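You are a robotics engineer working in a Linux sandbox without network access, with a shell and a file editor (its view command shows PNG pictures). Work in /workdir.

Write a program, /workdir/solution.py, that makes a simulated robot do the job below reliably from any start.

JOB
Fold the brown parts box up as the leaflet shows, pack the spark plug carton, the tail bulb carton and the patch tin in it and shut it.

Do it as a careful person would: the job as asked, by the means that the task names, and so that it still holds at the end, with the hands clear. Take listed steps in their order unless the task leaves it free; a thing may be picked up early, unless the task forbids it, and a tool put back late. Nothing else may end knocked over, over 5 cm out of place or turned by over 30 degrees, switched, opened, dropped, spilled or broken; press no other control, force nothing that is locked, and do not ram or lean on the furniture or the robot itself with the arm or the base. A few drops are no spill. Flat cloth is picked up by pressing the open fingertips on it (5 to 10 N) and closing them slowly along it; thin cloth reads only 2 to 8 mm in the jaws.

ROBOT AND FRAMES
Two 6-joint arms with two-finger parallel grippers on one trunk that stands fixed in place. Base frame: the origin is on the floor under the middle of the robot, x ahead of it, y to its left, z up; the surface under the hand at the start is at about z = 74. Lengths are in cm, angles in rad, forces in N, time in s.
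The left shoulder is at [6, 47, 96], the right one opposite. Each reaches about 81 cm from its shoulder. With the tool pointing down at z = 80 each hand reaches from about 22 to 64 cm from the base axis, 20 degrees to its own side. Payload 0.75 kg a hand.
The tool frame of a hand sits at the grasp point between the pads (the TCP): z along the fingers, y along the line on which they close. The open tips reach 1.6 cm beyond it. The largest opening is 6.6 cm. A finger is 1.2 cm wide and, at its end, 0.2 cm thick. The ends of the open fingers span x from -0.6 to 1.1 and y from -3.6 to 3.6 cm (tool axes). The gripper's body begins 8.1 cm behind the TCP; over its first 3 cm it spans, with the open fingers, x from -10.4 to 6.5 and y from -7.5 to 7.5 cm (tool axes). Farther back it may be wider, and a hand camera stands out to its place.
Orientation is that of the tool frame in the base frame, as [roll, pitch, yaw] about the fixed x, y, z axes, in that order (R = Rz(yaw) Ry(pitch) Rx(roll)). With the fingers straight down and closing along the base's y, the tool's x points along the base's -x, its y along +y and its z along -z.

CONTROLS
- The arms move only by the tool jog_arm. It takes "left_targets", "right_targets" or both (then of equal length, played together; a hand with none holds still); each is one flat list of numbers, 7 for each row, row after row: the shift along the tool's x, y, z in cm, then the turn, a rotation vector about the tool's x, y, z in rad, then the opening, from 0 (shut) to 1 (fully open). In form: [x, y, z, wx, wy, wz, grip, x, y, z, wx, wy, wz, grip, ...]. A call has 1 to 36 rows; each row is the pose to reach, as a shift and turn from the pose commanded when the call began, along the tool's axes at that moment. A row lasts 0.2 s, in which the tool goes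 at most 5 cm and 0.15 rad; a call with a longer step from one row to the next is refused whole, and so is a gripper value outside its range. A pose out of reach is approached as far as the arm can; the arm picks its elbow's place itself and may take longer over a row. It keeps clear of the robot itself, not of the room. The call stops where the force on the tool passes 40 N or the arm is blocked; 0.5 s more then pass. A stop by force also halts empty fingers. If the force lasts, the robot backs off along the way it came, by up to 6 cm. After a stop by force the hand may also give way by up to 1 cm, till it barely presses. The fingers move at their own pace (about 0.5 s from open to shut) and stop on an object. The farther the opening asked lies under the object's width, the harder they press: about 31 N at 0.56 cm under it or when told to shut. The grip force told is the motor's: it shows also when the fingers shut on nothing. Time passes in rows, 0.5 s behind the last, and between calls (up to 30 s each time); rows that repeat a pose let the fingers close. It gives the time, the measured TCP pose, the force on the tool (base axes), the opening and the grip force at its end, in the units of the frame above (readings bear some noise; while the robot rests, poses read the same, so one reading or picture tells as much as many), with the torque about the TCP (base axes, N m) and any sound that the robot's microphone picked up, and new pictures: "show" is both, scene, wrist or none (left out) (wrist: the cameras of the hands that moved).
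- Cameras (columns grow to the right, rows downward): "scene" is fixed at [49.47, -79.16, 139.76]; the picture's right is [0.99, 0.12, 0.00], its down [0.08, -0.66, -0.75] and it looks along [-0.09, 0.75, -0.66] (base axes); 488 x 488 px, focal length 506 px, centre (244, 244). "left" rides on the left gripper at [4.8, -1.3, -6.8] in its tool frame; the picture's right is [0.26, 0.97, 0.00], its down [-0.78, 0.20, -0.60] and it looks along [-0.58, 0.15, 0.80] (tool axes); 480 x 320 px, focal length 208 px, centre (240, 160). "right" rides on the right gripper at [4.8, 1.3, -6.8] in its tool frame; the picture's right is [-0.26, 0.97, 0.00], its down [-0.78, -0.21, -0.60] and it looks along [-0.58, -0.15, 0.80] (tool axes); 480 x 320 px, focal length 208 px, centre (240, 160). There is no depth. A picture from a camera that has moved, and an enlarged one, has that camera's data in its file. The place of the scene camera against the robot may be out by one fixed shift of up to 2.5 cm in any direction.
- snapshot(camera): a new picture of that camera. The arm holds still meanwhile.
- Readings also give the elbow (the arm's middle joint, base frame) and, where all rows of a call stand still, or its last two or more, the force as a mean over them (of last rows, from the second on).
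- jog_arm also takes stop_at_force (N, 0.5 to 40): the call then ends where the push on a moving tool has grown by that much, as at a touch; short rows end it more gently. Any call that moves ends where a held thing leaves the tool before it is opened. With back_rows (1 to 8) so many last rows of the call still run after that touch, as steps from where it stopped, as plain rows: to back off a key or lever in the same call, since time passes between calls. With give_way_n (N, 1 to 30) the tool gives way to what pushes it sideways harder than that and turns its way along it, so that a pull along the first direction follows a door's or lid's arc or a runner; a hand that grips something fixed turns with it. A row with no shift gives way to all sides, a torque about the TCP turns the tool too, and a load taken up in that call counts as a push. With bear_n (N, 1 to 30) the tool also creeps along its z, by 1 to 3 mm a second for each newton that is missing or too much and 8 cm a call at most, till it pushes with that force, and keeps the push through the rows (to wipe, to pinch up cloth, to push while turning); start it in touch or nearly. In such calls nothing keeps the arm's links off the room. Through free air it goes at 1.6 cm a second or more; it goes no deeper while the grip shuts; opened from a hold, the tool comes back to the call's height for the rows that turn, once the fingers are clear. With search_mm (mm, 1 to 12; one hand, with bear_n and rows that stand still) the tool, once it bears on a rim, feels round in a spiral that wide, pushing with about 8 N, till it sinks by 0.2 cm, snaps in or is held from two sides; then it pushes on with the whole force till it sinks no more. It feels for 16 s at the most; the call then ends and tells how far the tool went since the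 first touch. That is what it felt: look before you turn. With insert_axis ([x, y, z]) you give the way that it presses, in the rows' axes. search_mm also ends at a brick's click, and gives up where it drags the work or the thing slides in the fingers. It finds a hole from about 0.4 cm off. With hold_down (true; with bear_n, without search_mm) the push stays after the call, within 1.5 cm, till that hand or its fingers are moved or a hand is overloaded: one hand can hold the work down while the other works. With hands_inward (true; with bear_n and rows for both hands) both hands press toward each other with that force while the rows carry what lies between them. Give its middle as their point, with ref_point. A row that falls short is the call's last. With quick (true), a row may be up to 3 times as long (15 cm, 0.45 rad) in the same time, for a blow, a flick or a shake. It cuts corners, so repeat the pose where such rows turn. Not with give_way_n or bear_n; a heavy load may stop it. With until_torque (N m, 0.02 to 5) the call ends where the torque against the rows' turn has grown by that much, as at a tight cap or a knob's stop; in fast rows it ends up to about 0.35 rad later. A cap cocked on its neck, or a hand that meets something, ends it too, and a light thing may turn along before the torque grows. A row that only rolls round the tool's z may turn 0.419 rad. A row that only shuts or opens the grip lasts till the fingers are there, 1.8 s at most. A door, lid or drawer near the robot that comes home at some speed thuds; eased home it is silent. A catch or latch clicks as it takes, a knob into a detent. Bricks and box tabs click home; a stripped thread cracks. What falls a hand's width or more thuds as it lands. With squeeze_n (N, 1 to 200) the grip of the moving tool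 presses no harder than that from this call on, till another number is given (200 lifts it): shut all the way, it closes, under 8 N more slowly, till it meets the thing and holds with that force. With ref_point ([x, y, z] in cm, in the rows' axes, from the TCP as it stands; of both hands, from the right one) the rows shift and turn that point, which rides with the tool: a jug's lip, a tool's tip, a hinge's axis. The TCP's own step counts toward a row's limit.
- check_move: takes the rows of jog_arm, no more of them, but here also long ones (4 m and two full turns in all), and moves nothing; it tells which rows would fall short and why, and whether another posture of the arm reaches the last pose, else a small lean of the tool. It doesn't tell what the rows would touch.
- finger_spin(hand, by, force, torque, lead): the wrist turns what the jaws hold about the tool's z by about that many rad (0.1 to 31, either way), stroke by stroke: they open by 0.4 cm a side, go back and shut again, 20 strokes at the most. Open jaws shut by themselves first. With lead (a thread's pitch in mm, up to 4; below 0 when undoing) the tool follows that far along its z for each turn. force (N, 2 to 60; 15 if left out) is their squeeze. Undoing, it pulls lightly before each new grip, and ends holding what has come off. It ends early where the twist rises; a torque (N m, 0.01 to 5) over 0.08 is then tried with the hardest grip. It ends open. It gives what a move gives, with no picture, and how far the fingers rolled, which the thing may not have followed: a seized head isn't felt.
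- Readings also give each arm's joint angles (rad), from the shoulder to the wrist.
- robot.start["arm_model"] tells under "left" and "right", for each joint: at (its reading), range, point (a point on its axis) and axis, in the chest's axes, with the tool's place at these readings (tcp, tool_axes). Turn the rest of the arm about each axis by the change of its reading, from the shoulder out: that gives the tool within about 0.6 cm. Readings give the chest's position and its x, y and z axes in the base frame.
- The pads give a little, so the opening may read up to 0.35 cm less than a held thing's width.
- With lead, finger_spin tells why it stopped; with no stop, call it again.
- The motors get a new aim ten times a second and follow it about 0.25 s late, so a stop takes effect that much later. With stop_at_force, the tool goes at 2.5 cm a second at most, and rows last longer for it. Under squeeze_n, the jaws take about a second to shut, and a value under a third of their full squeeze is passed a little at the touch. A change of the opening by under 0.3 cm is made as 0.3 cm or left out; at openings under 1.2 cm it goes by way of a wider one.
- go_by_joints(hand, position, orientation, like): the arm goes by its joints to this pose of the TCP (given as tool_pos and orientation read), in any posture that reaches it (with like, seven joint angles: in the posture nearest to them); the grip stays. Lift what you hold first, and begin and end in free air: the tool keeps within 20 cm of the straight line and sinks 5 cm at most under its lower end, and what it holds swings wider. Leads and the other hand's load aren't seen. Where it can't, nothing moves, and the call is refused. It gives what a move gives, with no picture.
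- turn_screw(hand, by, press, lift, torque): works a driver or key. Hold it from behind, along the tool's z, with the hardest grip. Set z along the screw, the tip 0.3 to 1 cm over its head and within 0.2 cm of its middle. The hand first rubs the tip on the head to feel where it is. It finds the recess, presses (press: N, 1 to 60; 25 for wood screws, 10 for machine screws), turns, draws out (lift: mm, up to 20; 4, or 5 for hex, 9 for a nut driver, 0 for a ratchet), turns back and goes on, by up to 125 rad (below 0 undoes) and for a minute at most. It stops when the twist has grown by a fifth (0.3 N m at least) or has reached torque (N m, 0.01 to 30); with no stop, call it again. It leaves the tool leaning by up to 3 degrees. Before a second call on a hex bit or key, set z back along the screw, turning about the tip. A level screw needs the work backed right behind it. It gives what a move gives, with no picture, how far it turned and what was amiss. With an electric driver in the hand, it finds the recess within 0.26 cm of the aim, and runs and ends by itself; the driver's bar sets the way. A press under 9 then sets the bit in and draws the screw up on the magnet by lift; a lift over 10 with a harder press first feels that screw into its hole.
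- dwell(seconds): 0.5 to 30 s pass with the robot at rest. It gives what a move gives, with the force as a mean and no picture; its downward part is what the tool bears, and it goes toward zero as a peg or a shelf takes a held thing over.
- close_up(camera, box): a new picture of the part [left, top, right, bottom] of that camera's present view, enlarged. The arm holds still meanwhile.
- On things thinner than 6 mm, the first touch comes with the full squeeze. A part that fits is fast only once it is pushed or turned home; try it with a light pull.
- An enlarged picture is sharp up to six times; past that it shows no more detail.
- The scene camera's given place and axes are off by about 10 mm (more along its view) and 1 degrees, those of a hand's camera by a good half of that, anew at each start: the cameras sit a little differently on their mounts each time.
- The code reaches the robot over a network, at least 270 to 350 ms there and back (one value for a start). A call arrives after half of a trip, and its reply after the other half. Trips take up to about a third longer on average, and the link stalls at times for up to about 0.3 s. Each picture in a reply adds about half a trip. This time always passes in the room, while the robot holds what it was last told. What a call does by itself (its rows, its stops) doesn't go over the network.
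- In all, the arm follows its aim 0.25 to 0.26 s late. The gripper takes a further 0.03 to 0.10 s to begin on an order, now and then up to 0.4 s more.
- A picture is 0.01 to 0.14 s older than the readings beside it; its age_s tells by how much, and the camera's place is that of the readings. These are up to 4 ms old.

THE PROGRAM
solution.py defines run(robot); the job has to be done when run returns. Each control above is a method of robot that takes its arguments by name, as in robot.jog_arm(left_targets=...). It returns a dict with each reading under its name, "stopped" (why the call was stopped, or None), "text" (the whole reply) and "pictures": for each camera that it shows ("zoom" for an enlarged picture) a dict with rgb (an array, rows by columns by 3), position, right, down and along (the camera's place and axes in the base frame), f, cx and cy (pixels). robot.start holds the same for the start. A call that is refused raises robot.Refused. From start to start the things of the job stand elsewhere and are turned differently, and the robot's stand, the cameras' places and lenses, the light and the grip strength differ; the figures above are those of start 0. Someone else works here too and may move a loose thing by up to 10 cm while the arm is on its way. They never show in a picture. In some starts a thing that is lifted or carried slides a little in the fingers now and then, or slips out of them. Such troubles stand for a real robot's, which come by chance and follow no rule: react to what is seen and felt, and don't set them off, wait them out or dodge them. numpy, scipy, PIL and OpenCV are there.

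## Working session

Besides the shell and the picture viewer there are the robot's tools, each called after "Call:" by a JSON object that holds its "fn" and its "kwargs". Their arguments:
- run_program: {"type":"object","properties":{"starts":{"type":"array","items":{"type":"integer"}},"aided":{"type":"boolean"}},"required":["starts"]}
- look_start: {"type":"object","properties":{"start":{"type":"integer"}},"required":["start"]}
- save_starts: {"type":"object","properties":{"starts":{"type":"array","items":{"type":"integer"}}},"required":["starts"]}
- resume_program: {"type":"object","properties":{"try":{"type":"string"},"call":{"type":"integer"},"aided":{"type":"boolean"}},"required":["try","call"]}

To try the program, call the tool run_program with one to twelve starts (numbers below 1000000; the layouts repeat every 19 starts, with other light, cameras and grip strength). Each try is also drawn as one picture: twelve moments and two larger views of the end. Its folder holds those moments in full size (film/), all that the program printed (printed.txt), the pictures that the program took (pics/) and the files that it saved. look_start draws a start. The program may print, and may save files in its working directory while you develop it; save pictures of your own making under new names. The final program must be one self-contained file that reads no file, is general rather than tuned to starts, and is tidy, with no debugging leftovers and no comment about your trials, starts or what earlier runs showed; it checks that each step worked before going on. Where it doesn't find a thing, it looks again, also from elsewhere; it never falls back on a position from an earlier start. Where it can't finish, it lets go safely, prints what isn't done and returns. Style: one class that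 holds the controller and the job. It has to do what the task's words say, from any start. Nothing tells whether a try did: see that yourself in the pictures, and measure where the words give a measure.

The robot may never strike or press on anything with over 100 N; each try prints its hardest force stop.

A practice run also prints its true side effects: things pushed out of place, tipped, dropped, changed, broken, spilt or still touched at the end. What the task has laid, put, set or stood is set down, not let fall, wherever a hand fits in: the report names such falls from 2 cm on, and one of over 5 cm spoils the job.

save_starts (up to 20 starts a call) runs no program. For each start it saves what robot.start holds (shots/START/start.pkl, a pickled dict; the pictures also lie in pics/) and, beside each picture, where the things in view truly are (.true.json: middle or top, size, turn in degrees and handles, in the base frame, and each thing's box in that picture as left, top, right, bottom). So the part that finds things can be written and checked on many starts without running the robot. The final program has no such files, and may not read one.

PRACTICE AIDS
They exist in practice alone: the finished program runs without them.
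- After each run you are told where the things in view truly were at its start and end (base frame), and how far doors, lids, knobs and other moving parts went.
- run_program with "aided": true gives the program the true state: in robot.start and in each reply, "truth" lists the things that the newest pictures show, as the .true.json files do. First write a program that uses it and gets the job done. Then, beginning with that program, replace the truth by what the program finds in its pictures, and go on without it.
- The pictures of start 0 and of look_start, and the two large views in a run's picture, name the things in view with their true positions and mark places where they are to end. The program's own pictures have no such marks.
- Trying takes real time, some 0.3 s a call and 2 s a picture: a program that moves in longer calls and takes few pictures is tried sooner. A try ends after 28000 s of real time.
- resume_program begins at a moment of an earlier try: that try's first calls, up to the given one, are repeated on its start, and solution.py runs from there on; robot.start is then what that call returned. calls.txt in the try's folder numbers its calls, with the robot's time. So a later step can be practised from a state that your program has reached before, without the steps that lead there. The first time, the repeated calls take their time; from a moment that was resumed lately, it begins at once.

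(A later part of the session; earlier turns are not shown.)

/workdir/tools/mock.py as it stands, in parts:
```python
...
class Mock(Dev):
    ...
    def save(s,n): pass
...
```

View /tmp/m108.png

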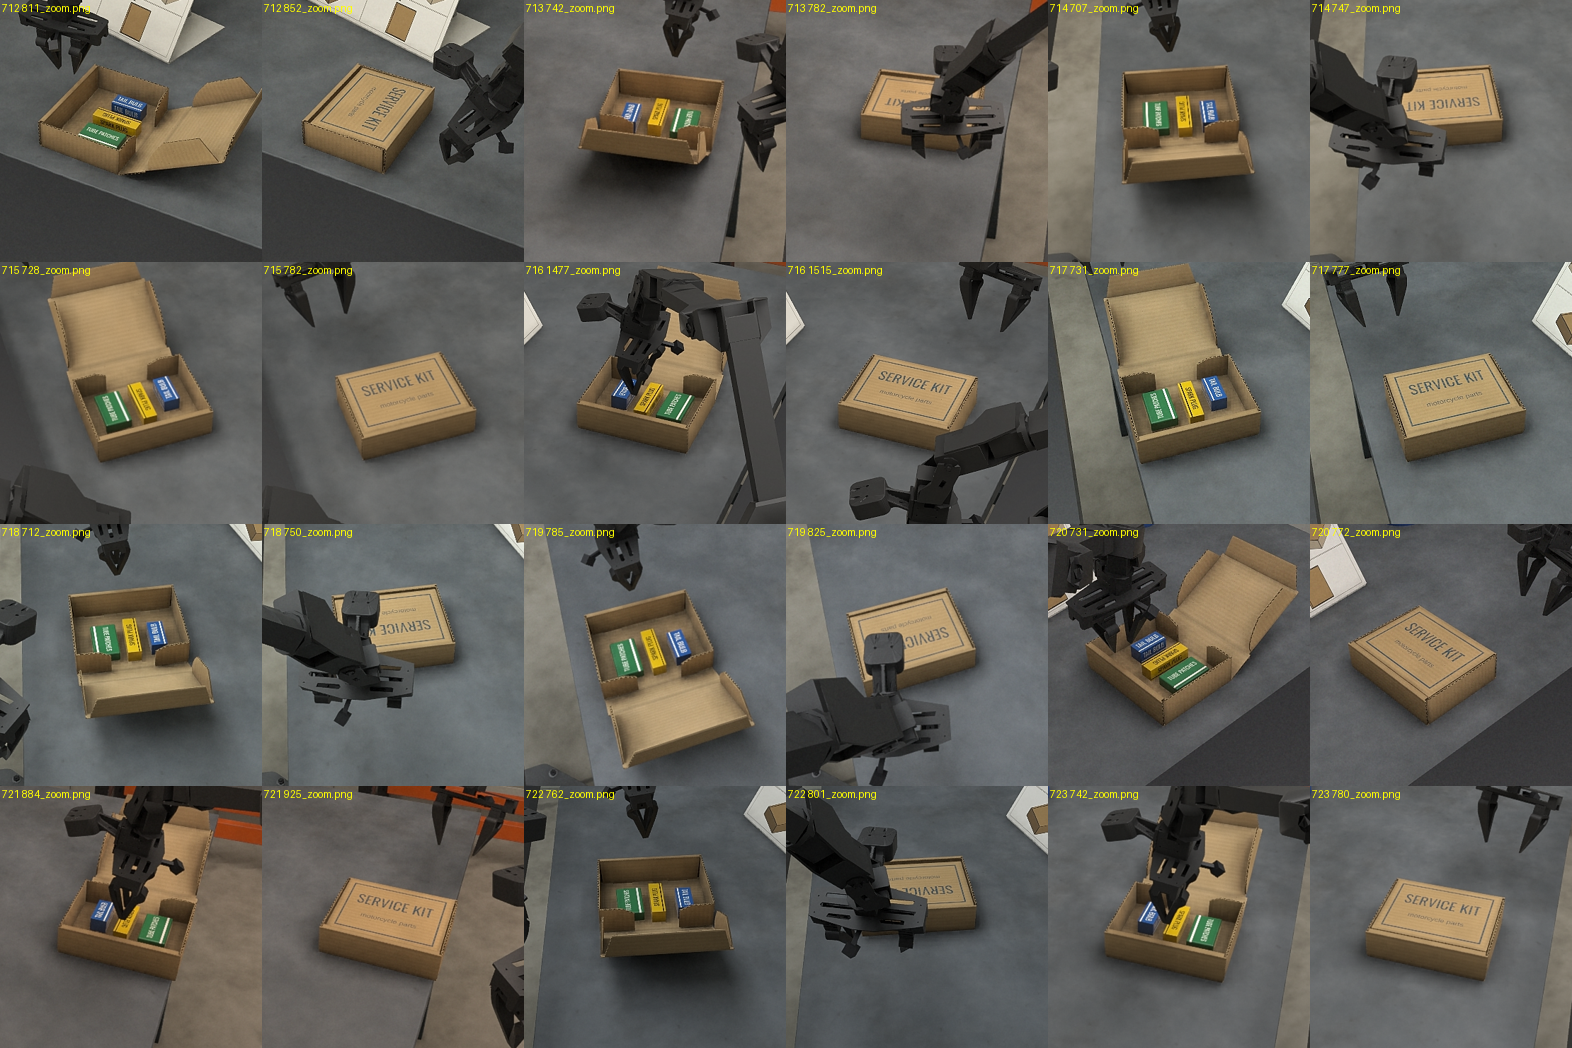

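View /workdir/runs/108_start716/film.png

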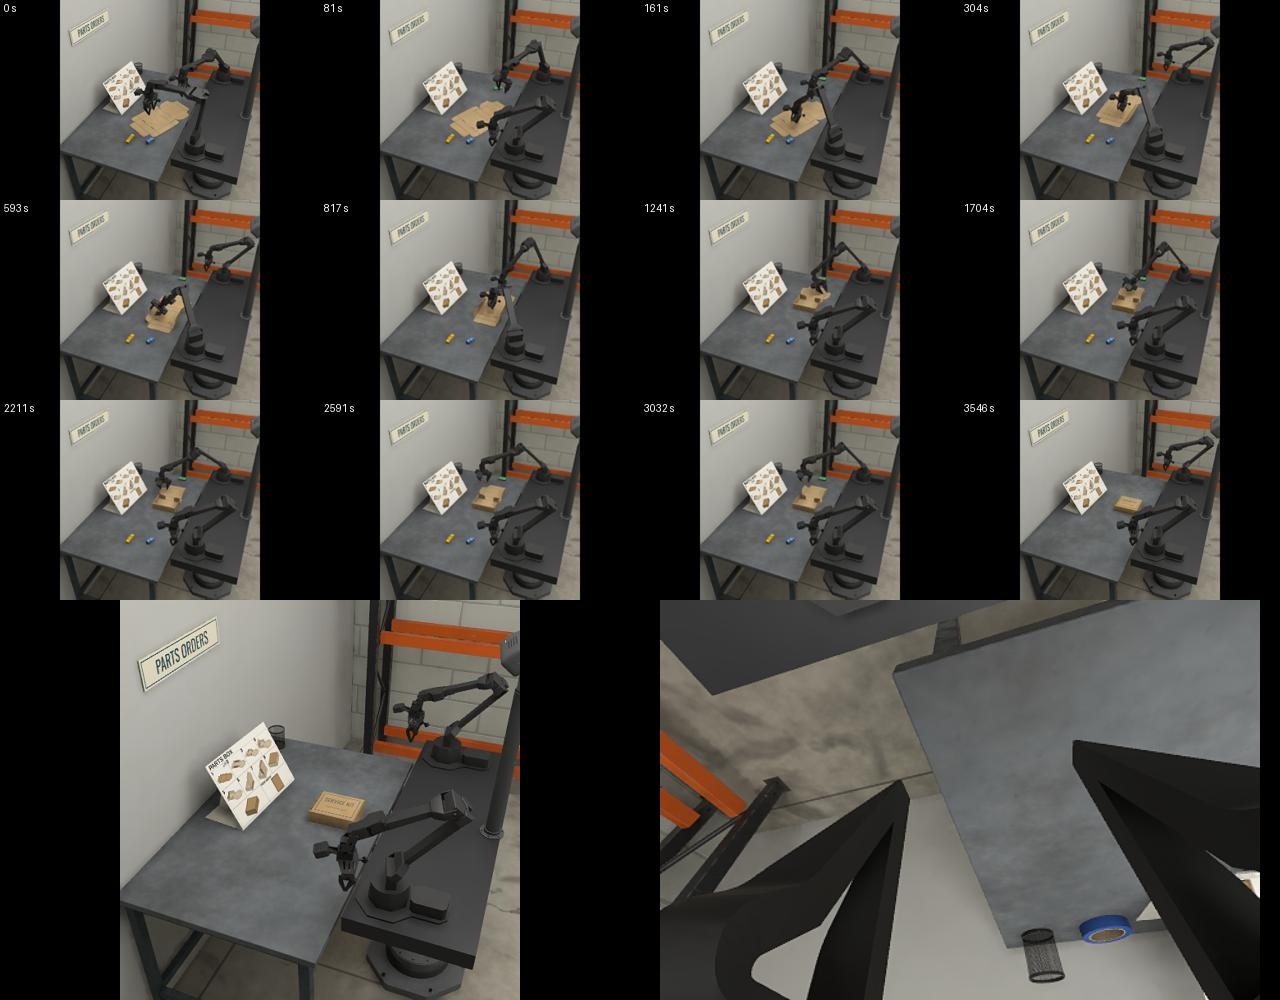

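```bash
cd /workdir; cat tools/mont.py | head -30; cat tools/at.py | head -30; grep -n "def " solution.py | awk -F'def ' '{print $1 $2}' | cut -c1-90 | sed -n 1,140p
```

```text
import sys
from PIL import Image, ImageDraw
out=sys.argv[1]; cols=int(sys.argv[2]); sc=float(sys.argv[3]); fs=sys.argv[4:]
ims=[Image.open(f).convert('RGB') for f in fs]
w=int(max(i.size[0] for i in ims)*sc); h=int(max(i.size[1] for i in ims)*sc)
W=Image.new('RGB',(w*cols,h*((len(ims)+cols-1)//cols)))
for j,(im,f) in enumerate(zip(ims,fs)):
    im=im.resize((int(im.size[0]*sc),int(im.size[1]*sc)),Image.LANCZOS)
    ImageDraw.Draw(im).text((3,3),f.split('/')[-1][:-4],fill=(255,255,0))
    W.paste(im,((j%cols)*w,(j//cols)*h))
W.save(out)
# at.py run call... : picture files taken by the looks that ended at these calls
import sys,glob,os
def files(run):
    R='/workdir/runs/'+run
    calls=[int(l.split()[0]) for l in open(R+'/calls.txt') if l.split()[3] in('snapshot','close_up')]
    fs=sorted((f for f in glob.glob(R+'/pics/*.png') if not os.path.basename(f).startswith('000')),key=lambda f:int(os.path.basename(f).split('_')[0]))
    return dict(zip(calls[-len(fs):],fs))
if __name__=='__main__':
    at=files(sys.argv[1])
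    print(' '.join(at[n] for c in sys.argv[2:] for n in (int(c)-1,int(c)) if n in at))
20:vec(*values):
24:rotation(vector):
28:turn_between(start, end):
33:about_y(angle):
38:about_z(angle):
43:polar(length, angle):
47:bearing(vector):
51:wrapped(angle, period=360):
76:links(shoulder, q):
91:posture(shoulder, pos, rot):
107:at_ease(shoulder, pos, rot):
113:own_weight(arm):
120:body(arm, opening):
131:tool_rot(heading, tilt=0, roll=0):
154:blank_panels():
156:    whole(*half):
188:panel_frames(pose, folds):
198:rim_samples(spacing=.6):
214:carried(way, start, end):
220:on_lid(back, lid, along=LID, flap=0, down=0, out=0):
241:estimate(residuals, spread, start=None, weight=1.0, rounds=3):
253:shifted(camera, error):
257:camera_error(camera, other):
262:project(view, camera, points):
268:sight_lines(view, camera, pixels):
273:look_up(image, pixels, outside=0):
278:warmth(rgb):
282:table_colour(picture):
294:placed(frames, panels, points, moved=True):
298:board_depths(frames, origin, lines):
314:silhouette(view, camera, frames, whole=False):
333:find_edges(view, camera, frames, reach):
354:align(views, pose, folds, spreads, reaches):
361:    state(values):
366:    misses(values):
385:agreement(view, pose, folds, shifts):
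397:support(views, cameras, pose, folds):
412:search(views, pose, folds, span, turn):
424:fit_thing(view, thing, floor):
444:        misses(values):
470:    __init__(self, robot):
482:    take_arms(self, mirrored):
494:    call(self, control, **arguments):
501:    joints(self, arm):
506:    measured(self, arm):
509:    opening(self, arm):
512:    other(self, arm):
515:    box_rot(self):
518:    from_box(self, *point):
521:    to_box(self, point):
526:    resync(self, arm):
534:    anchor(self, arm):
549:    aim_at_rest(self, arm):
553:    command(self, arm, q, force, width):
564:    rows(self, arm, ways, step, turn):
580:    send(self, plans, rest=1, **options):
614:    move(self, arm, *ways, step=2.5, turn=.11, **options):
617:    move_both(self, ways, step=2.5, turn=.11, **options):
620:    settle(self, arm):
632:    swing(self, arm, way, height):
636:        raised(pos, level):
651:    travel(self, arm, way, height=9.0):
658:    rest_ways(self, arm):
664:        hidden(way):
671:    park(self, arm, height=9.0):
675:    way(self, arm, point, rot, width=None, force=(0, 0, 0), toe=TIP):
680:    leaning(self, arm, points, heading=None):
692:    camera_of(self, view, errors=None):
701:    view_of(self, picture, arm=None):
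728:    hand_view(self, arm):
731:    scene_view(self, around=None, radius=30):
746:    find_blank(self):
763:    sweep_ways(self, arm):
776:    sighting(self, view):
785:    fingertip_misses(self, views):
791:        finger(side, errors):
806:    fit_errors(self, sightings):
814:        misses(values):
830:    calibrate(self):
849:    fit_box(self, views, pose, folds, sought=None):
853:        fitted(pose, folds, *reaches):
868:    look(self, arm=None, sought=None, guesses=({},)):
888:    spot(self, name, view, floor=0.0, worst=.36):
893:    survey(self):
902:    locate(self, *names):
918:    plan_carry(self, name, goals, most_roll):
933:    approach(self, name, goals, most_roll):
953:    carry(self, name, goals, most_roll=0, into_box=False):
960:        held():
963:        hover(way, height):
966:        set_down(way, height):
996:    put_aside(self, name):
1009:    clear_table(self):
1018:    hold(self, arm, x, y, rot, press=10, toe=TIP, z=BOARD, width=0):
1026:    lift_off(self, arm, height=8):
1029:    let_go(self, arm, width=2.5, back=5):
1033:    withdraw(self):
1042:    drag_flat(self, path, press=6):
1056:    drag_by_wall(self, path):
1072:    drag(self, goal):
1086:    crease_plane(self, arm, name, hinge, outward, heading, tilt=8, length=0):
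1092:    in_plane(self, plane, toe, out, up, roll, span, press=0, push=0, width=None):
1101:    work(self, plane, toe, *rows, **options):
1104:    toe_at(self, plane, toe):
1110:    outer_share(self, plane):
1117:    straddle(self, plane, press):
1138:    bend(self, plane, goal, top=38, squeeze=12, press=20):
1145:        row(roll, angle, bite):
1163:    crease(self, plane, station, least, goal, guesses=({},), **options):
1180:    pinching(self, arm):
1184:    fold_sides(self):
1191:    fold_ear(self, arm, hand, end):
1196:        outward(angle):
1201:        way(angle, width=0, up=3.2, aside=0):
1223:    fold_ears(self):
1235:    raise_front(self, plane):
1243:    toes(self, plane, *rows, **options):
1248:    roll_over(self, plane):
1267:    seat_tabs(self, plane):
1279:    press_wall(self):
1286:    fold_front(self):
1318:    fold_lid_flaps(self):
1325:    look_at_lid(self, sought, guesses=({},), behind=38):
1332:    behind_lid(self, plane, back, lid, out=.35, press=0, push=0):
1337:    lift_lid(self, plane):
1341:        row(back, flap, down=2.9, width=0):
1354:    raise_back(self):
1383:    is_packed(self, name):
1392:    free_slot(self, name):
1403:    pack(self):
1423:    lower_lid(self, plane):
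1450:    back_box(self, plane):
1458:    tuck(self, plane):
1464:        on_flap(lid, flap, out=.2):
1467:        lead(path, push):
1492:    press_lid(self):
1501:    shut(self):
1526:    attempt(self, step):
1539:    run(self):
1553:run(robot):
```

```bash
cd /workdir; ls runs/108_start716/pics | grep png | grep zoom | tr '\n' ' '; echo; awk 'NR%40==0' runs/108_start716/calls.txt | tr '\n' ';'
```

```text
004_zoom.png 052_zoom.png 1006_zoom.png 1008_zoom.png 1011_zoom.png 1026_zoom.png 1041_zoom.png 1056_zoom.png 105_zoom.png 1069_zoom.png 1081_zoom.png 1091_zoom.png 109_zoom.png 1106_zoom.png 1121_zoom.png 1135_zoom.png 1148_zoom.png 1169_zoom.png 1173_zoom.png 1189_zoom.png 1191_zoom.png 1194_zoom.png 1209_zoom.png 1217_zoom.png 1228_zoom.png 122_zoom.png 1241_zoom.png 1252_zoom.png 1264_zoom.png 1272_zoom.png 127_zoom.png 1287_zoom.png 1305_zoom.png 1314_zoom.png 1325_zoom.png 1328_zoom.png 1343_zoom.png 1351_zoom.png 1362_zoom.png 1370_zoom.png 1381_zoom.png 1388_zoom.png 1399_zoom.png 1412_zoom.png 1428_zoom.png 142_zoom.png 1439_zoom.png 1456_zoom.png 1466_zoom.png 1477_zoom.png 1489_zoom.png 1500_zoom.png 1512_zoom.png 1515_zoom.png 155_zoom.png 180_zoom.png 184_zoom.png 194_zoom.png 219_zoom.png 234_zoom.png 239_zoom.png 250_zoom.png 262_zoom.png 273_zoom.png 277_zoom.png 288_zoom.png 307_zoom.png 318_zoom.png 328_zoom.png 339_zoom.png 362_zoom.png 366_zoom.png 379_zoom.png 392_zoom.png 403_zoom.png 411_zoom.png 422_zoom.png 439_zoom.png 452_zoom.png 465_zoom.png 468_zoom.png 484_zoom.png 493_zoom.png 503_zoom.png 512_zoom.png 527_zoom.png 550_zoom.png 560_zoom.png 564_zoom.png 578_zoom.png 588_zoom.png 603_zoom.png 613_zoom.png 625_zoom.png 639_zoom.png 652_zoom.png 669_zoom.png 678_zoom.png 689_zoom.png 692_zoom.png 703_zoom.png 713_zoom.png 724_zoom.png 733_zoom.png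 743_zoom.png 751_zoom.png 771_zoom.png 775_zoom.png 783_zoom.png 795_zoom.png 807_zoom.png 822_zoom.png 838_zoom.png 840_zoom.png 843_zoom.png 857_zoom.png 866_zoom.png 882_zoom.png 897_zoom.png 911_zoom.png 924_zoom.png 937_zoom.png 952_zoom.png 966_zoom.png 979_zoom.png 993_zoom.png 
40 87.1 s close_up;80 166.3 s jog_arm;120 256.9 s jog_arm;160 360.0 s close_up;200 451.3 s close_up;240 547.9 s jog_arm;280 658.4 s jog_arm;320 762.2 s jog_arm;360 856.3 s jog_arm;400 964.7 s snapshot;440 1061.5 s snapshot;480 1165.5 s jog_arm;520 1249.8 s close_up;560 1347.7 s jog_arm;600 1444.0 s jog_arm;640 1552.8 s jog_arm;680 1659.2 s close_up;720 1770.4 s snapshot;760 1866.2 s jog_arm;800 1968.4 s close_up;840 2053.6 s jog_arm;880 2148.5 s jog_arm;920 2243.3 s jog_arm;960 2343.9 s jog_arm;1000 2439.4 s snapshot;1040 2536.7 s jog_arm;1080 2632.9 s jog_arm;1120 2739.8 s jog_arm;1160 2834.9 s jog_arm;1200 2941.1 s jog_arm;1240 3034.7 s snapshot;1280 3140.2 s jog_arm;1320 3240.0 s jog_arm;1360 3322.9 s jog_arm;1400 3430.3 s close_up;1440 3546.2 s jog_arm;
```

```bash
cd /workdir; sed -n 1,20p solution.py; sed -n 1084,1184p solution.py; sed -n 1316,1383p solution.py; sed -n 1524,1554p solution.py
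```

```text
"""Folds the parts box as its leaflet shows, packs three things in it and shuts it.

Lengths are in cm and forces in N; angles are in degrees, except joint angles and rotation vectors.
The work frame is the base frame, mirrored in y where needed so that the lid lies towards -y.
The box frame has its origin on the table under the middle of the floor, Y towards the lid, X across.
"""
import re
from collections import namedtuple
from contextlib import suppress
from types import SimpleNamespace as Record

import cv2
import numpy as np
from scipy.spatial.distance import cdist
from scipy.spatial.transform import Rotation

rad, deg, norm = np.radians, np.degrees, np.linalg.norm


def vec(*values):
    # ------------------------------------------------------------------------------ working on one crease

    def crease_plane(self, arm, name, hinge, outward, heading, tilt=8, length=0):
        """The upright plane across a panel's crease in which a hand works, leaning by the tilt towards the heading.
        The hinge and both directions are given in the box frame."""
        return Record(arm=arm, name=name, hinge=vec(*hinge, 0), outward=vec(*polar(1, outward), 0), heading=heading,
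                      sense=np.sign(wrapped(outward - heading)), tilt=tilt, length=length)

    def in_plane(self, plane, toe, out, up, roll, span, press=0, push=0, width=None):
        """The way that puts a toe (INNER, OUTER or their MIDDLE) out from the crease and up from the table.
        The roll raises the outer finger; the toes lie a span apart, which is also asked of the jaws unless a width is.
        The hand presses downwards and pushes inwards."""
        return self.way(plane.arm, plane.hinge + plane.outward * out + UP * up,
                        tool_rot(self.pose[2] + plane.heading, plane.tilt, roll * plane.sense),
                        span if width is None else width, -press * UP - push * plane.outward,
                        vec(.85 if plane.tilt > 0 else -.15, toe * plane.sense * span / 2, TIP[2]))

    def work(self, plane, toe, *rows, **options):
        self.move(plane.arm, *(self.in_plane(plane, toe, *row) for row in rows), **options)

    def toe_at(self, plane, toe):
        """Where a toe is: out from the crease and up from the table."""
        arm, now = plane.arm, self.measured(plane.arm)
        offset = self.to_box(now.pos + now.rot @ vec(arm.toe[0], toe * plane.sense * self.opening(arm) / 2, TIP[2]))
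        return vec((offset - plane.hinge) @ plane.outward, offset[2] - plane.hinge[2])

    def outer_share(self, plane):
        """The part of the push on the table that the outer toe bears."""
        arm = plane.arm
        torque = vec(*self.reply[arm.name + "_ft_torque"]) * self.mirror * self.mirror[1]
        torque = 100 * torque @ self.box_rot() @ np.cross(plane.outward, UP)
        return .5 + torque / max(self.reply[arm.name + "_force"][2], 5) / max(self.opening(arm), 3)

    def straddle(self, plane, press):
        """Presses the inner toe on the board inside a crease and brings the outer finger against the panel's edge."""
        edge = polar(plane.length, self.folds[plane.name])
        middle, roll = max(edge[0] + .4 + edge[1] / 8, OPEN + .2 - plane.length) - OPEN / 2, -deg(BOARD / OPEN)
        self.work(plane, MIDDLE, (middle, edge[1] + 1.2, roll, OPEN))
        self.settle(plane.arm)
        self.work(plane, MIDDLE, *((middle, up, roll, OPEN) for up in (1, .5, .15)), (middle, .15, roll, OPEN, press),
                  step=1.2, rest=2)
        if edge[1] < .6:
            for _ in range(5):
                share = self.outer_share(plane)
                if .15 < share < .6:
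                    break
                roll += -.8 if share <= .15 else .5
                self.work(plane, MIDDLE, (middle, .15, roll, OPEN, press), rest=2)
            plane.hinge[2] += self.toe_at(plane, OUTER)[1] + .08
            self.work(plane, MIDDLE, (middle + .1, .15, roll, OPEN - .7, press), rest=3, squeeze_n=15)
        else:
            self.work(plane, INNER, (middle - OPEN / 2, BOARD, 0, OPEN - .9, press), rest=3, squeeze_n=12)
        return edge[1]

    def bend(self, plane, goal, top=38, squeeze=12, press=20):
        """Bends a panel towards the goal and returns the angle that it should have reached. The hand rolls about its
        inner toe while the outer finger takes the edge along; a panel that stands steeply enough is then pushed on
        by closing the jaws."""
        high = self.straddle(plane, press)
        out, length = self.toe_at(plane, INNER)[0], plane.length

        def row(roll, angle, bite):
            slant = rad(angle - roll)
            span = (length * np.cos(slant) + .15 - out * np.cos(rad(roll)) if angle - roll < 90
                    else (.15 - out * np.sin(rad(angle))) / np.sin(slant))
            return out, BOARD, roll, min(OPEN, span - min(bite, 0)), press * (1 - roll / 240), 0, span - bite

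        path = [(roll, roll + deg(np.arcsin(min(.9, (high - out * np.sin(rad(roll))) / length))), .8)
                for roll in np.linspace(0, top, 13)]
        if path[-1][1] > top + 55 and goal > top + 80:
            most = top + deg(np.arccos((.35 + out * np.cos(rad(top))) / length))
            path += [(top, angle, .1) for angle in np.linspace(top + 80, min(goal, most), 6)]
        path = [point for point in path if point[1] <= goal]
        self.work(plane, INNER, *(row(*point) for point in path), turn=.06, rest=22, squeeze_n=squeeze)
        press /= 2
        self.work(plane, INNER, *3 * [row(*path[-1])], *(row(roll, angle, -.5) for roll, angle, _ in path[::-1]),
                  (out, BOARD, 0, OPEN, press), (out, BOARD, 0, OPEN), (out, 1, 0, OPEN), (out, 8, 0, OPEN))
        return path[-1][1]

    def crease(self, plane, station, least, goal, guesses=({},), **options):
        """Bends a panel again and again, with the box at a station, until it stands at the least angle by itself."""
        reached, most = 0, goal + 7
        for _ in range(12):
            self.drag(station)
            self.park(self.other(plane.arm))
            self.travel(plane.arm, self.in_plane(plane, MIDDLE, 2, 8, 0, OPEN), 7.5)
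            if self.look(plane.arm, plane.name, guesses) > 2:
                continue
            lack = least - self.folds[plane.name]
            if lack <= (3 if reached > most - 2 else 0):
                return
            if reached > goal - 3:
                goal = min(most, goal + (lack + 1.5) / SET)
            reached = self.bend(plane, goal, **options)
        raise Miss(f"the {plane.name} does not stay up")

    def pinching(self, arm):
        return .12 < self.opening(arm) < .6
    # ------------------------------------------------------------------------------------ folding the tray

    def fold_sides(self):
        raise Miss("the front wall does not lock")

    def fold_lid_flaps(self):
        arm = self.lid_arm
        for name, sign, tilt in (("near wing", 1, 4), ("far wing", -1, -4)):
            plane = self.crease_plane(arm, name, (9.2 * sign, 21.5), 90 - 90 * sign, -90, tilt, 4.27)
            self.crease(plane, LID_STATION, 91, 160)
        self.crease(self.crease_plane(arm, "flap", (0, 27.05), 90, 180, 3, 4.4), LID_STATION, 44, 92)

    def look_at_lid(self, sought, guesses=({},), behind=38):
        """Looks at the back wall and the lid from behind the box, where their angles show best."""
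        arm = self.lid_arm
        way = self.way(arm, (7, behind, 8), tool_rot(self.pose[2] - 105, 25), OPEN)
        self.travel(arm, way._replace(pos=vec(max(way.pos[0], 28), *way.pos[1:])))
        return self.look(arm, sought, guesses)

    def behind_lid(self, plane, back, lid, out=.35, press=0, push=0):
        """The way that sets the shut fingers against the lid's outside, nearer to its crease as it comes over."""
        along = np.interp(back + lid, (90, 112), (12.5, 4))
        return self.in_plane(plane, MIDDLE, *on_lid(back, lid, along, out=out), -45, 0, press, push)

    def lift_lid(self, plane):
        """Lifts the lid by its flap, so that a finger finds room under it afterwards."""
        arm, (back, lid, flap) = plane.arm, (self.folds[name] for name in ("back", "lid", "flap"))

        def row(back, flap, down=2.9, width=0):
            return *on_lid(back, lid, LID, flap, down), back + lid + flap - 90, width

        self.travel(arm, self.in_plane(plane, MIDDLE, *row(back, flap, 6.5, 3)))
        self.settle(arm)
        self.work(plane, MIDDLE, row(back, flap, 2.9, 3), step=1)
        self.work(plane, MIDDLE, row(back, flap), rest=2, squeeze_n=20)
        if self.pinching(arm):
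            rows = [row(angle, np.interp(angle, (0, 30), (flap, 40))) for angle in (10, 20, 30, 45, 62)]
            self.work(plane, MIDDLE, *rows, step=1.5, rest=3)
            self.work(plane, MIDDLE, row(45, 45), row(30, flap), step=1.5)
        self.let_go(arm, 3, 5)

    def raise_back(self):
        """Bends the back wall upright once, so that it stays part of the way up."""
        holder, arm = self.arms
        plane = self.crease_plane(arm, "lid", (0, 0), 90, 180, 3)
        self.drag(SHUT_STATION)
        self.hold(holder, 1.2, -4.3, tool_rot(self.pose[2] + 180, 8, -8), 13)
        for _ in range(6):
            if self.look_at_lid("back") > 3:
                raise Miss("the box has moved")
            back, lid = self.folds["back"], self.folds["lid"]
            if back > 26:
                self.lift_off(holder, 9)
                return
            if back + lid < 10:
                self.lift_lid(plane)
                continue
            edge = on_lid(back, lid)
            self.travel(arm, self.in_plane(plane, MIDDLE, edge[0] + 8, edge[1] + 2, -40, 0))
            self.work(plane, MIDDLE, (edge[0] + 4, edge[1] - 2.2, -45, 0), (*on_lid(back, lid, 12.5, out=1.6), -45, 0),
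                      step=1.5)
            self.move(arm, *(self.behind_lid(plane, angle, 0) for angle in np.linspace(back + 5, 90, 9)),
                      step=1.5, rest=4)
            self.move(arm, *(self.behind_lid(plane, angle, 0) for angle in (80, 70, 60, 50, 40, 30)),
                      self.in_plane(plane, MIDDLE, 31, 8, -45, 0), step=1.5)
            self.folds.update(back=34, lid=2)
        raise Miss("the back wall does not come up")

    # ----------------------------------------------------------------------------------------------- packing

    def is_packed(self, name):
    # --------------------------------------------------------------------------------------------- the job

    def attempt(self, step):
        """Does a step, beginning it anew after a mishap. Returns what is still amiss, if anything."""
        for again in range(6):
            try:
                if again:
                    with suppress(Miss):
                        self.look()
                return step()
            except (Miss, self.robot.Refused) as mishap:
                trouble = str(mishap)
                self.withdraw()
        return trouble

    def run(self):
        steps = {"finding the box": self.calibrate, "clearing room": self.clear_table, "the sides": self.fold_sides,
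                 "the ears": self.fold_ears, "the front wall": self.fold_front, "the lid's flaps": self.fold_lid_flaps,
                 "the back wall": self.raise_back, "packing": self.pack, "shutting": self.shut}
        for index, step in enumerate(steps.values()):
            trouble = self.attempt(step)
            if trouble:
                print(f"Stopped because {trouble}. Not done: {', '.join(list(steps)[index:])}.")
                return
        for arm in self.arms:
            self.park(arm, 12)
        print("The box is folded, packed and shut.")


def run(robot):
    BoxJob(robot).run()
```

```bash
cd /workdir; P=runs/108_start716/pics; python3 - <<'E'
from PIL import Image, ImageDraw
P='/workdir/runs/108_start716/pics/'
ns=[484,503,527,550,578,603,625,652,678,703,724,743,771,795,822,857,882,911,937,966,993,1026,1056,1081,1106,1135,1169,1209,1241,1264,1287,1305,1325,1343,1351,1362]
W=6;S=260
out=Image.new('RGB',(S*W,S*((len(ns)+W-1)//W)))
for i,n in enumerate(ns):
    im=Image.open(P+f'{n:03d}_zoom.png').convert('RGB');w,h=im.size
    im=im.crop((w*.2,h*.1,w*.9,h*.8)).resize((S,S));ImageDraw.Draw(im).text((2,2),str(n),fill=(255,255,0));out.paste(im,(S*(i%W),S*(i//W)))
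out.save('/tmp/m.png')
E
```

```text
(no output)
```

View /tmp/m.png

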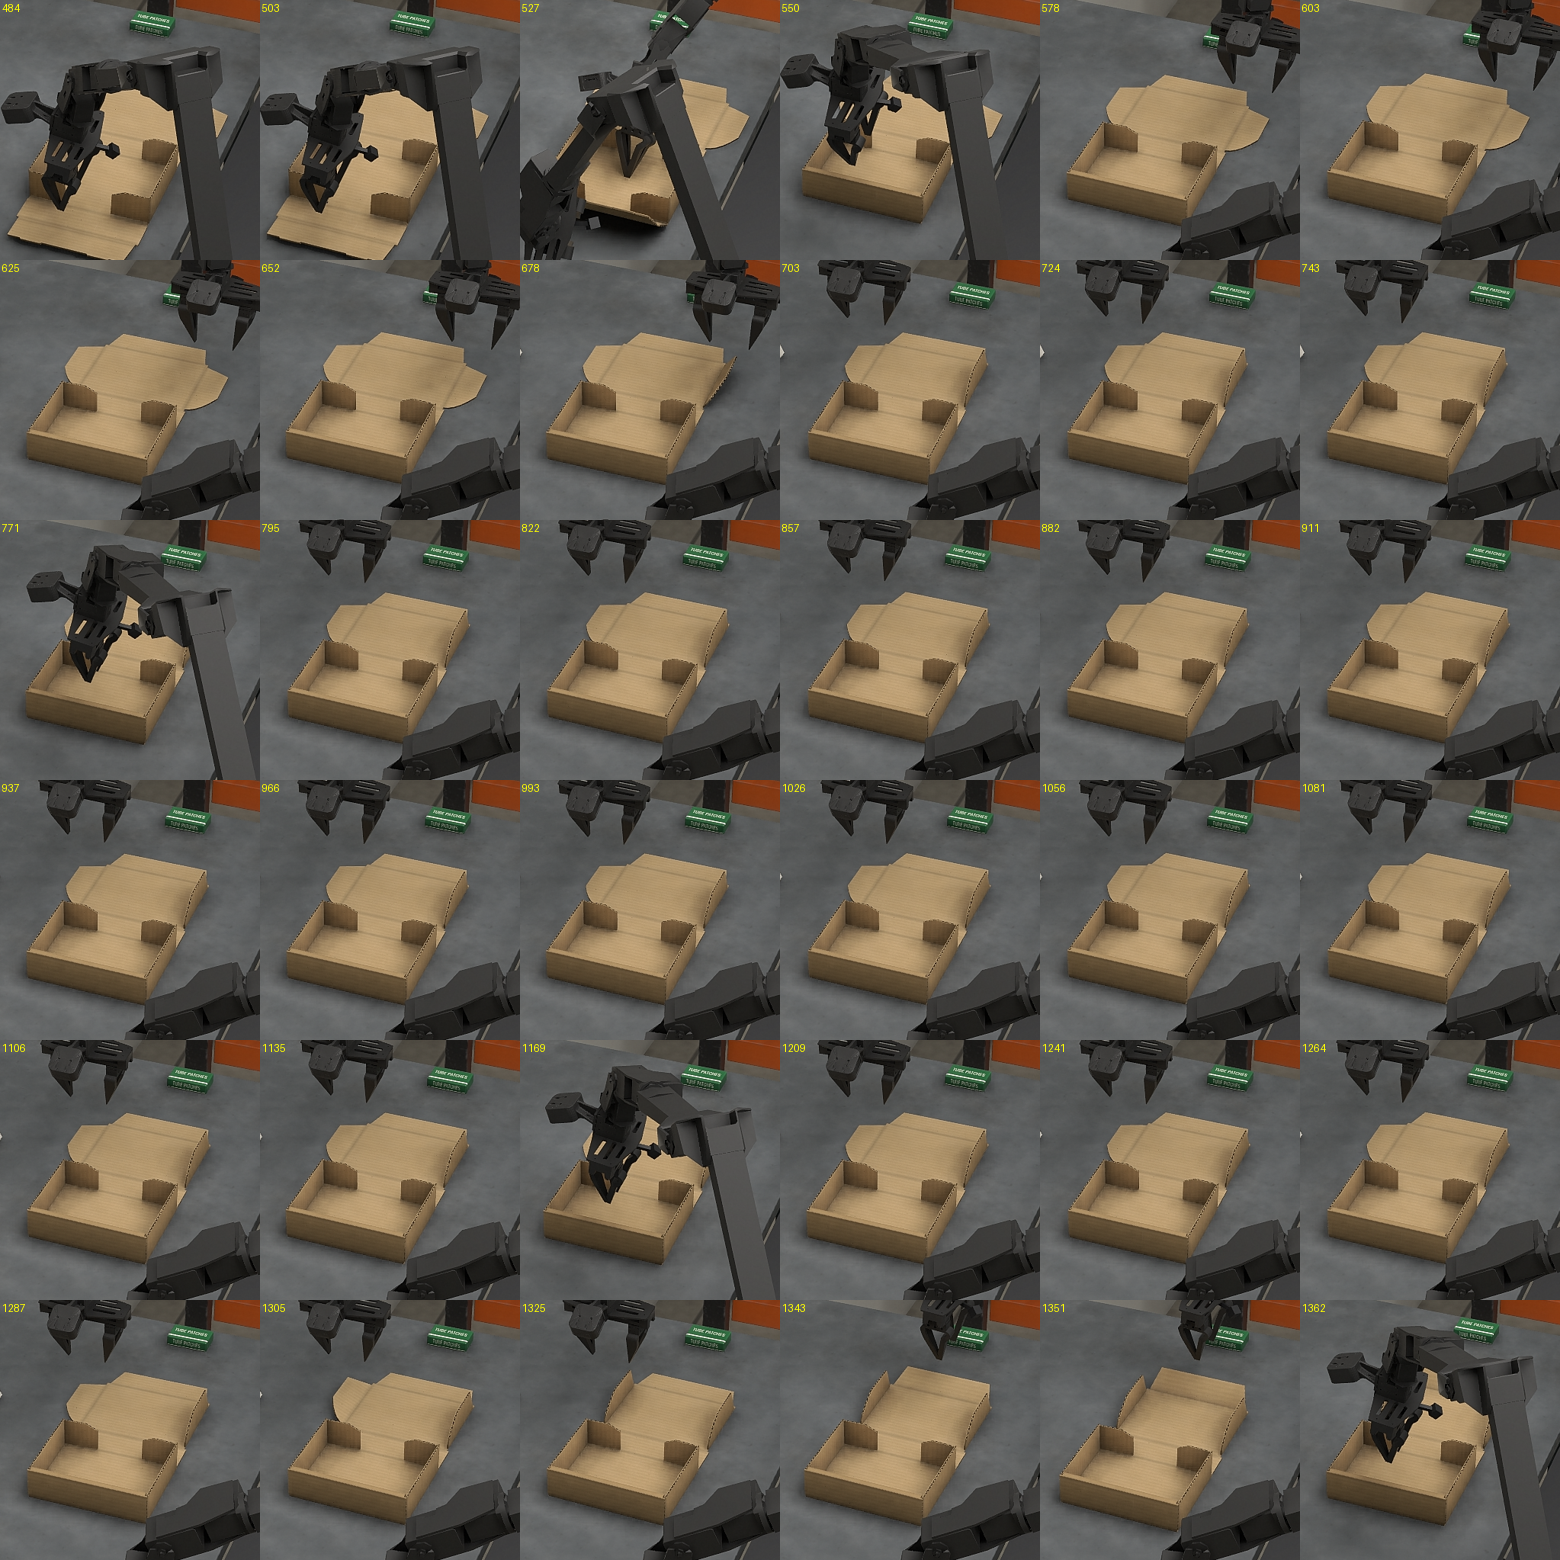

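```bash
cd /workdir; cat tools/mk.sh; ls src dev tools; wc -l src/* dev/*; cat dev/x2.py 2>/dev/null | head -120
```

```text
#!/bin/bash
# mk.sh [experiment]: build solution.py from src/, with the practice harness if an experiment is named
cd /workdir; cat src/*.py > solution.py
if [ -n "$1" ]; then cat dev/h.py dev/$1.py >> solution.py; fi
python3 -c "import ast;ast.parse(open('solution.py').read())"
dev:
e1.py
e10.py
e11.py
e12.py
e13.py
e14.py
e15.py
e16.py
e17.py
e18.py
e19.py
e2.py
e20.py
e21.py
e22.py
e23.py
e24.py
e3.py
e4.py
e5.py
e6.py
e7.py
e8.py
e9.py
flat.py
h.py
kin.py
lib.py
look.py
prim.py
r1.py
x1.py
x2.py
x3.py
x4.py
x5.py

src:
a_head.py
b_sight.py
c_motion.py
d_vision.py
e_setup.py
f_look.py
g_hand.py
h_job.py

tools:
at.py
b1.py
b2.py
br.py
c1.py
c2.py
ds.py
ends.py
fit1.py
fit2.py
fit3.py
fit4.py
fit5.py
fr.py
fr.sh
fr2.py
geom.py
it1.py
it2.py
last.sh
lay.py
lg.sh
mk.sh
mkds.py
mock.py
mont.py
off.py
ov.py
p1.py
post.py
r1.py
r2.py
r3.py
r4.py
r5.py
rect.py
t1.py
t2.py
t3.py
t4.py
t5.py
top.py
v1.py
v2.py
v3.py
   225 src/a_head.py
   241 src/b_sight.py
   223 src/c_motion.py
    54 src/d_vision.py
   103 src/e_setup.py
   169 src/f_look.py
   166 src/g_hand.py
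   373 src/h_job.py
    11 dev/e1.py
    23 dev/e10.py
     8 dev/e11.py
    16 dev/e12.py
    11 dev/e13.py
    15 dev/e14.py
    25 dev/e15.py
    15 dev/e16.py
    14 dev/e17.py
    11 dev/e18.py
     9 dev/e19.py
    17 dev/e2.py
    17 dev/e20.py
    15 dev/e21.py
    14 dev/e22.py
    17 dev/e23.py
    10 dev/e24.py
    31 dev/e3.py
    17 dev/e4.py
    33 dev/e5.py
    17 dev/e6.py
    22 dev/e7.py
    17 dev/e8.py
    17 dev/e9.py
    39 dev/flat.py
    86 dev/h.py
    27 dev/kin.py
   220 dev/lib.py
     2 dev/look.py
   106 dev/prim.py
     6 dev/r1.py
    15 dev/x1.py
     3 dev/x2.py
     3 dev/x3.py
    10 dev/x4.py
    17 dev/x5.py
  2490 total
def run(robot):
    d=Dev(robot)
    if d.steps('calibrate clear_table fold_sides fold_ears fold_front fold_lid_flaps raise_back pack shut'): d.finish()
```

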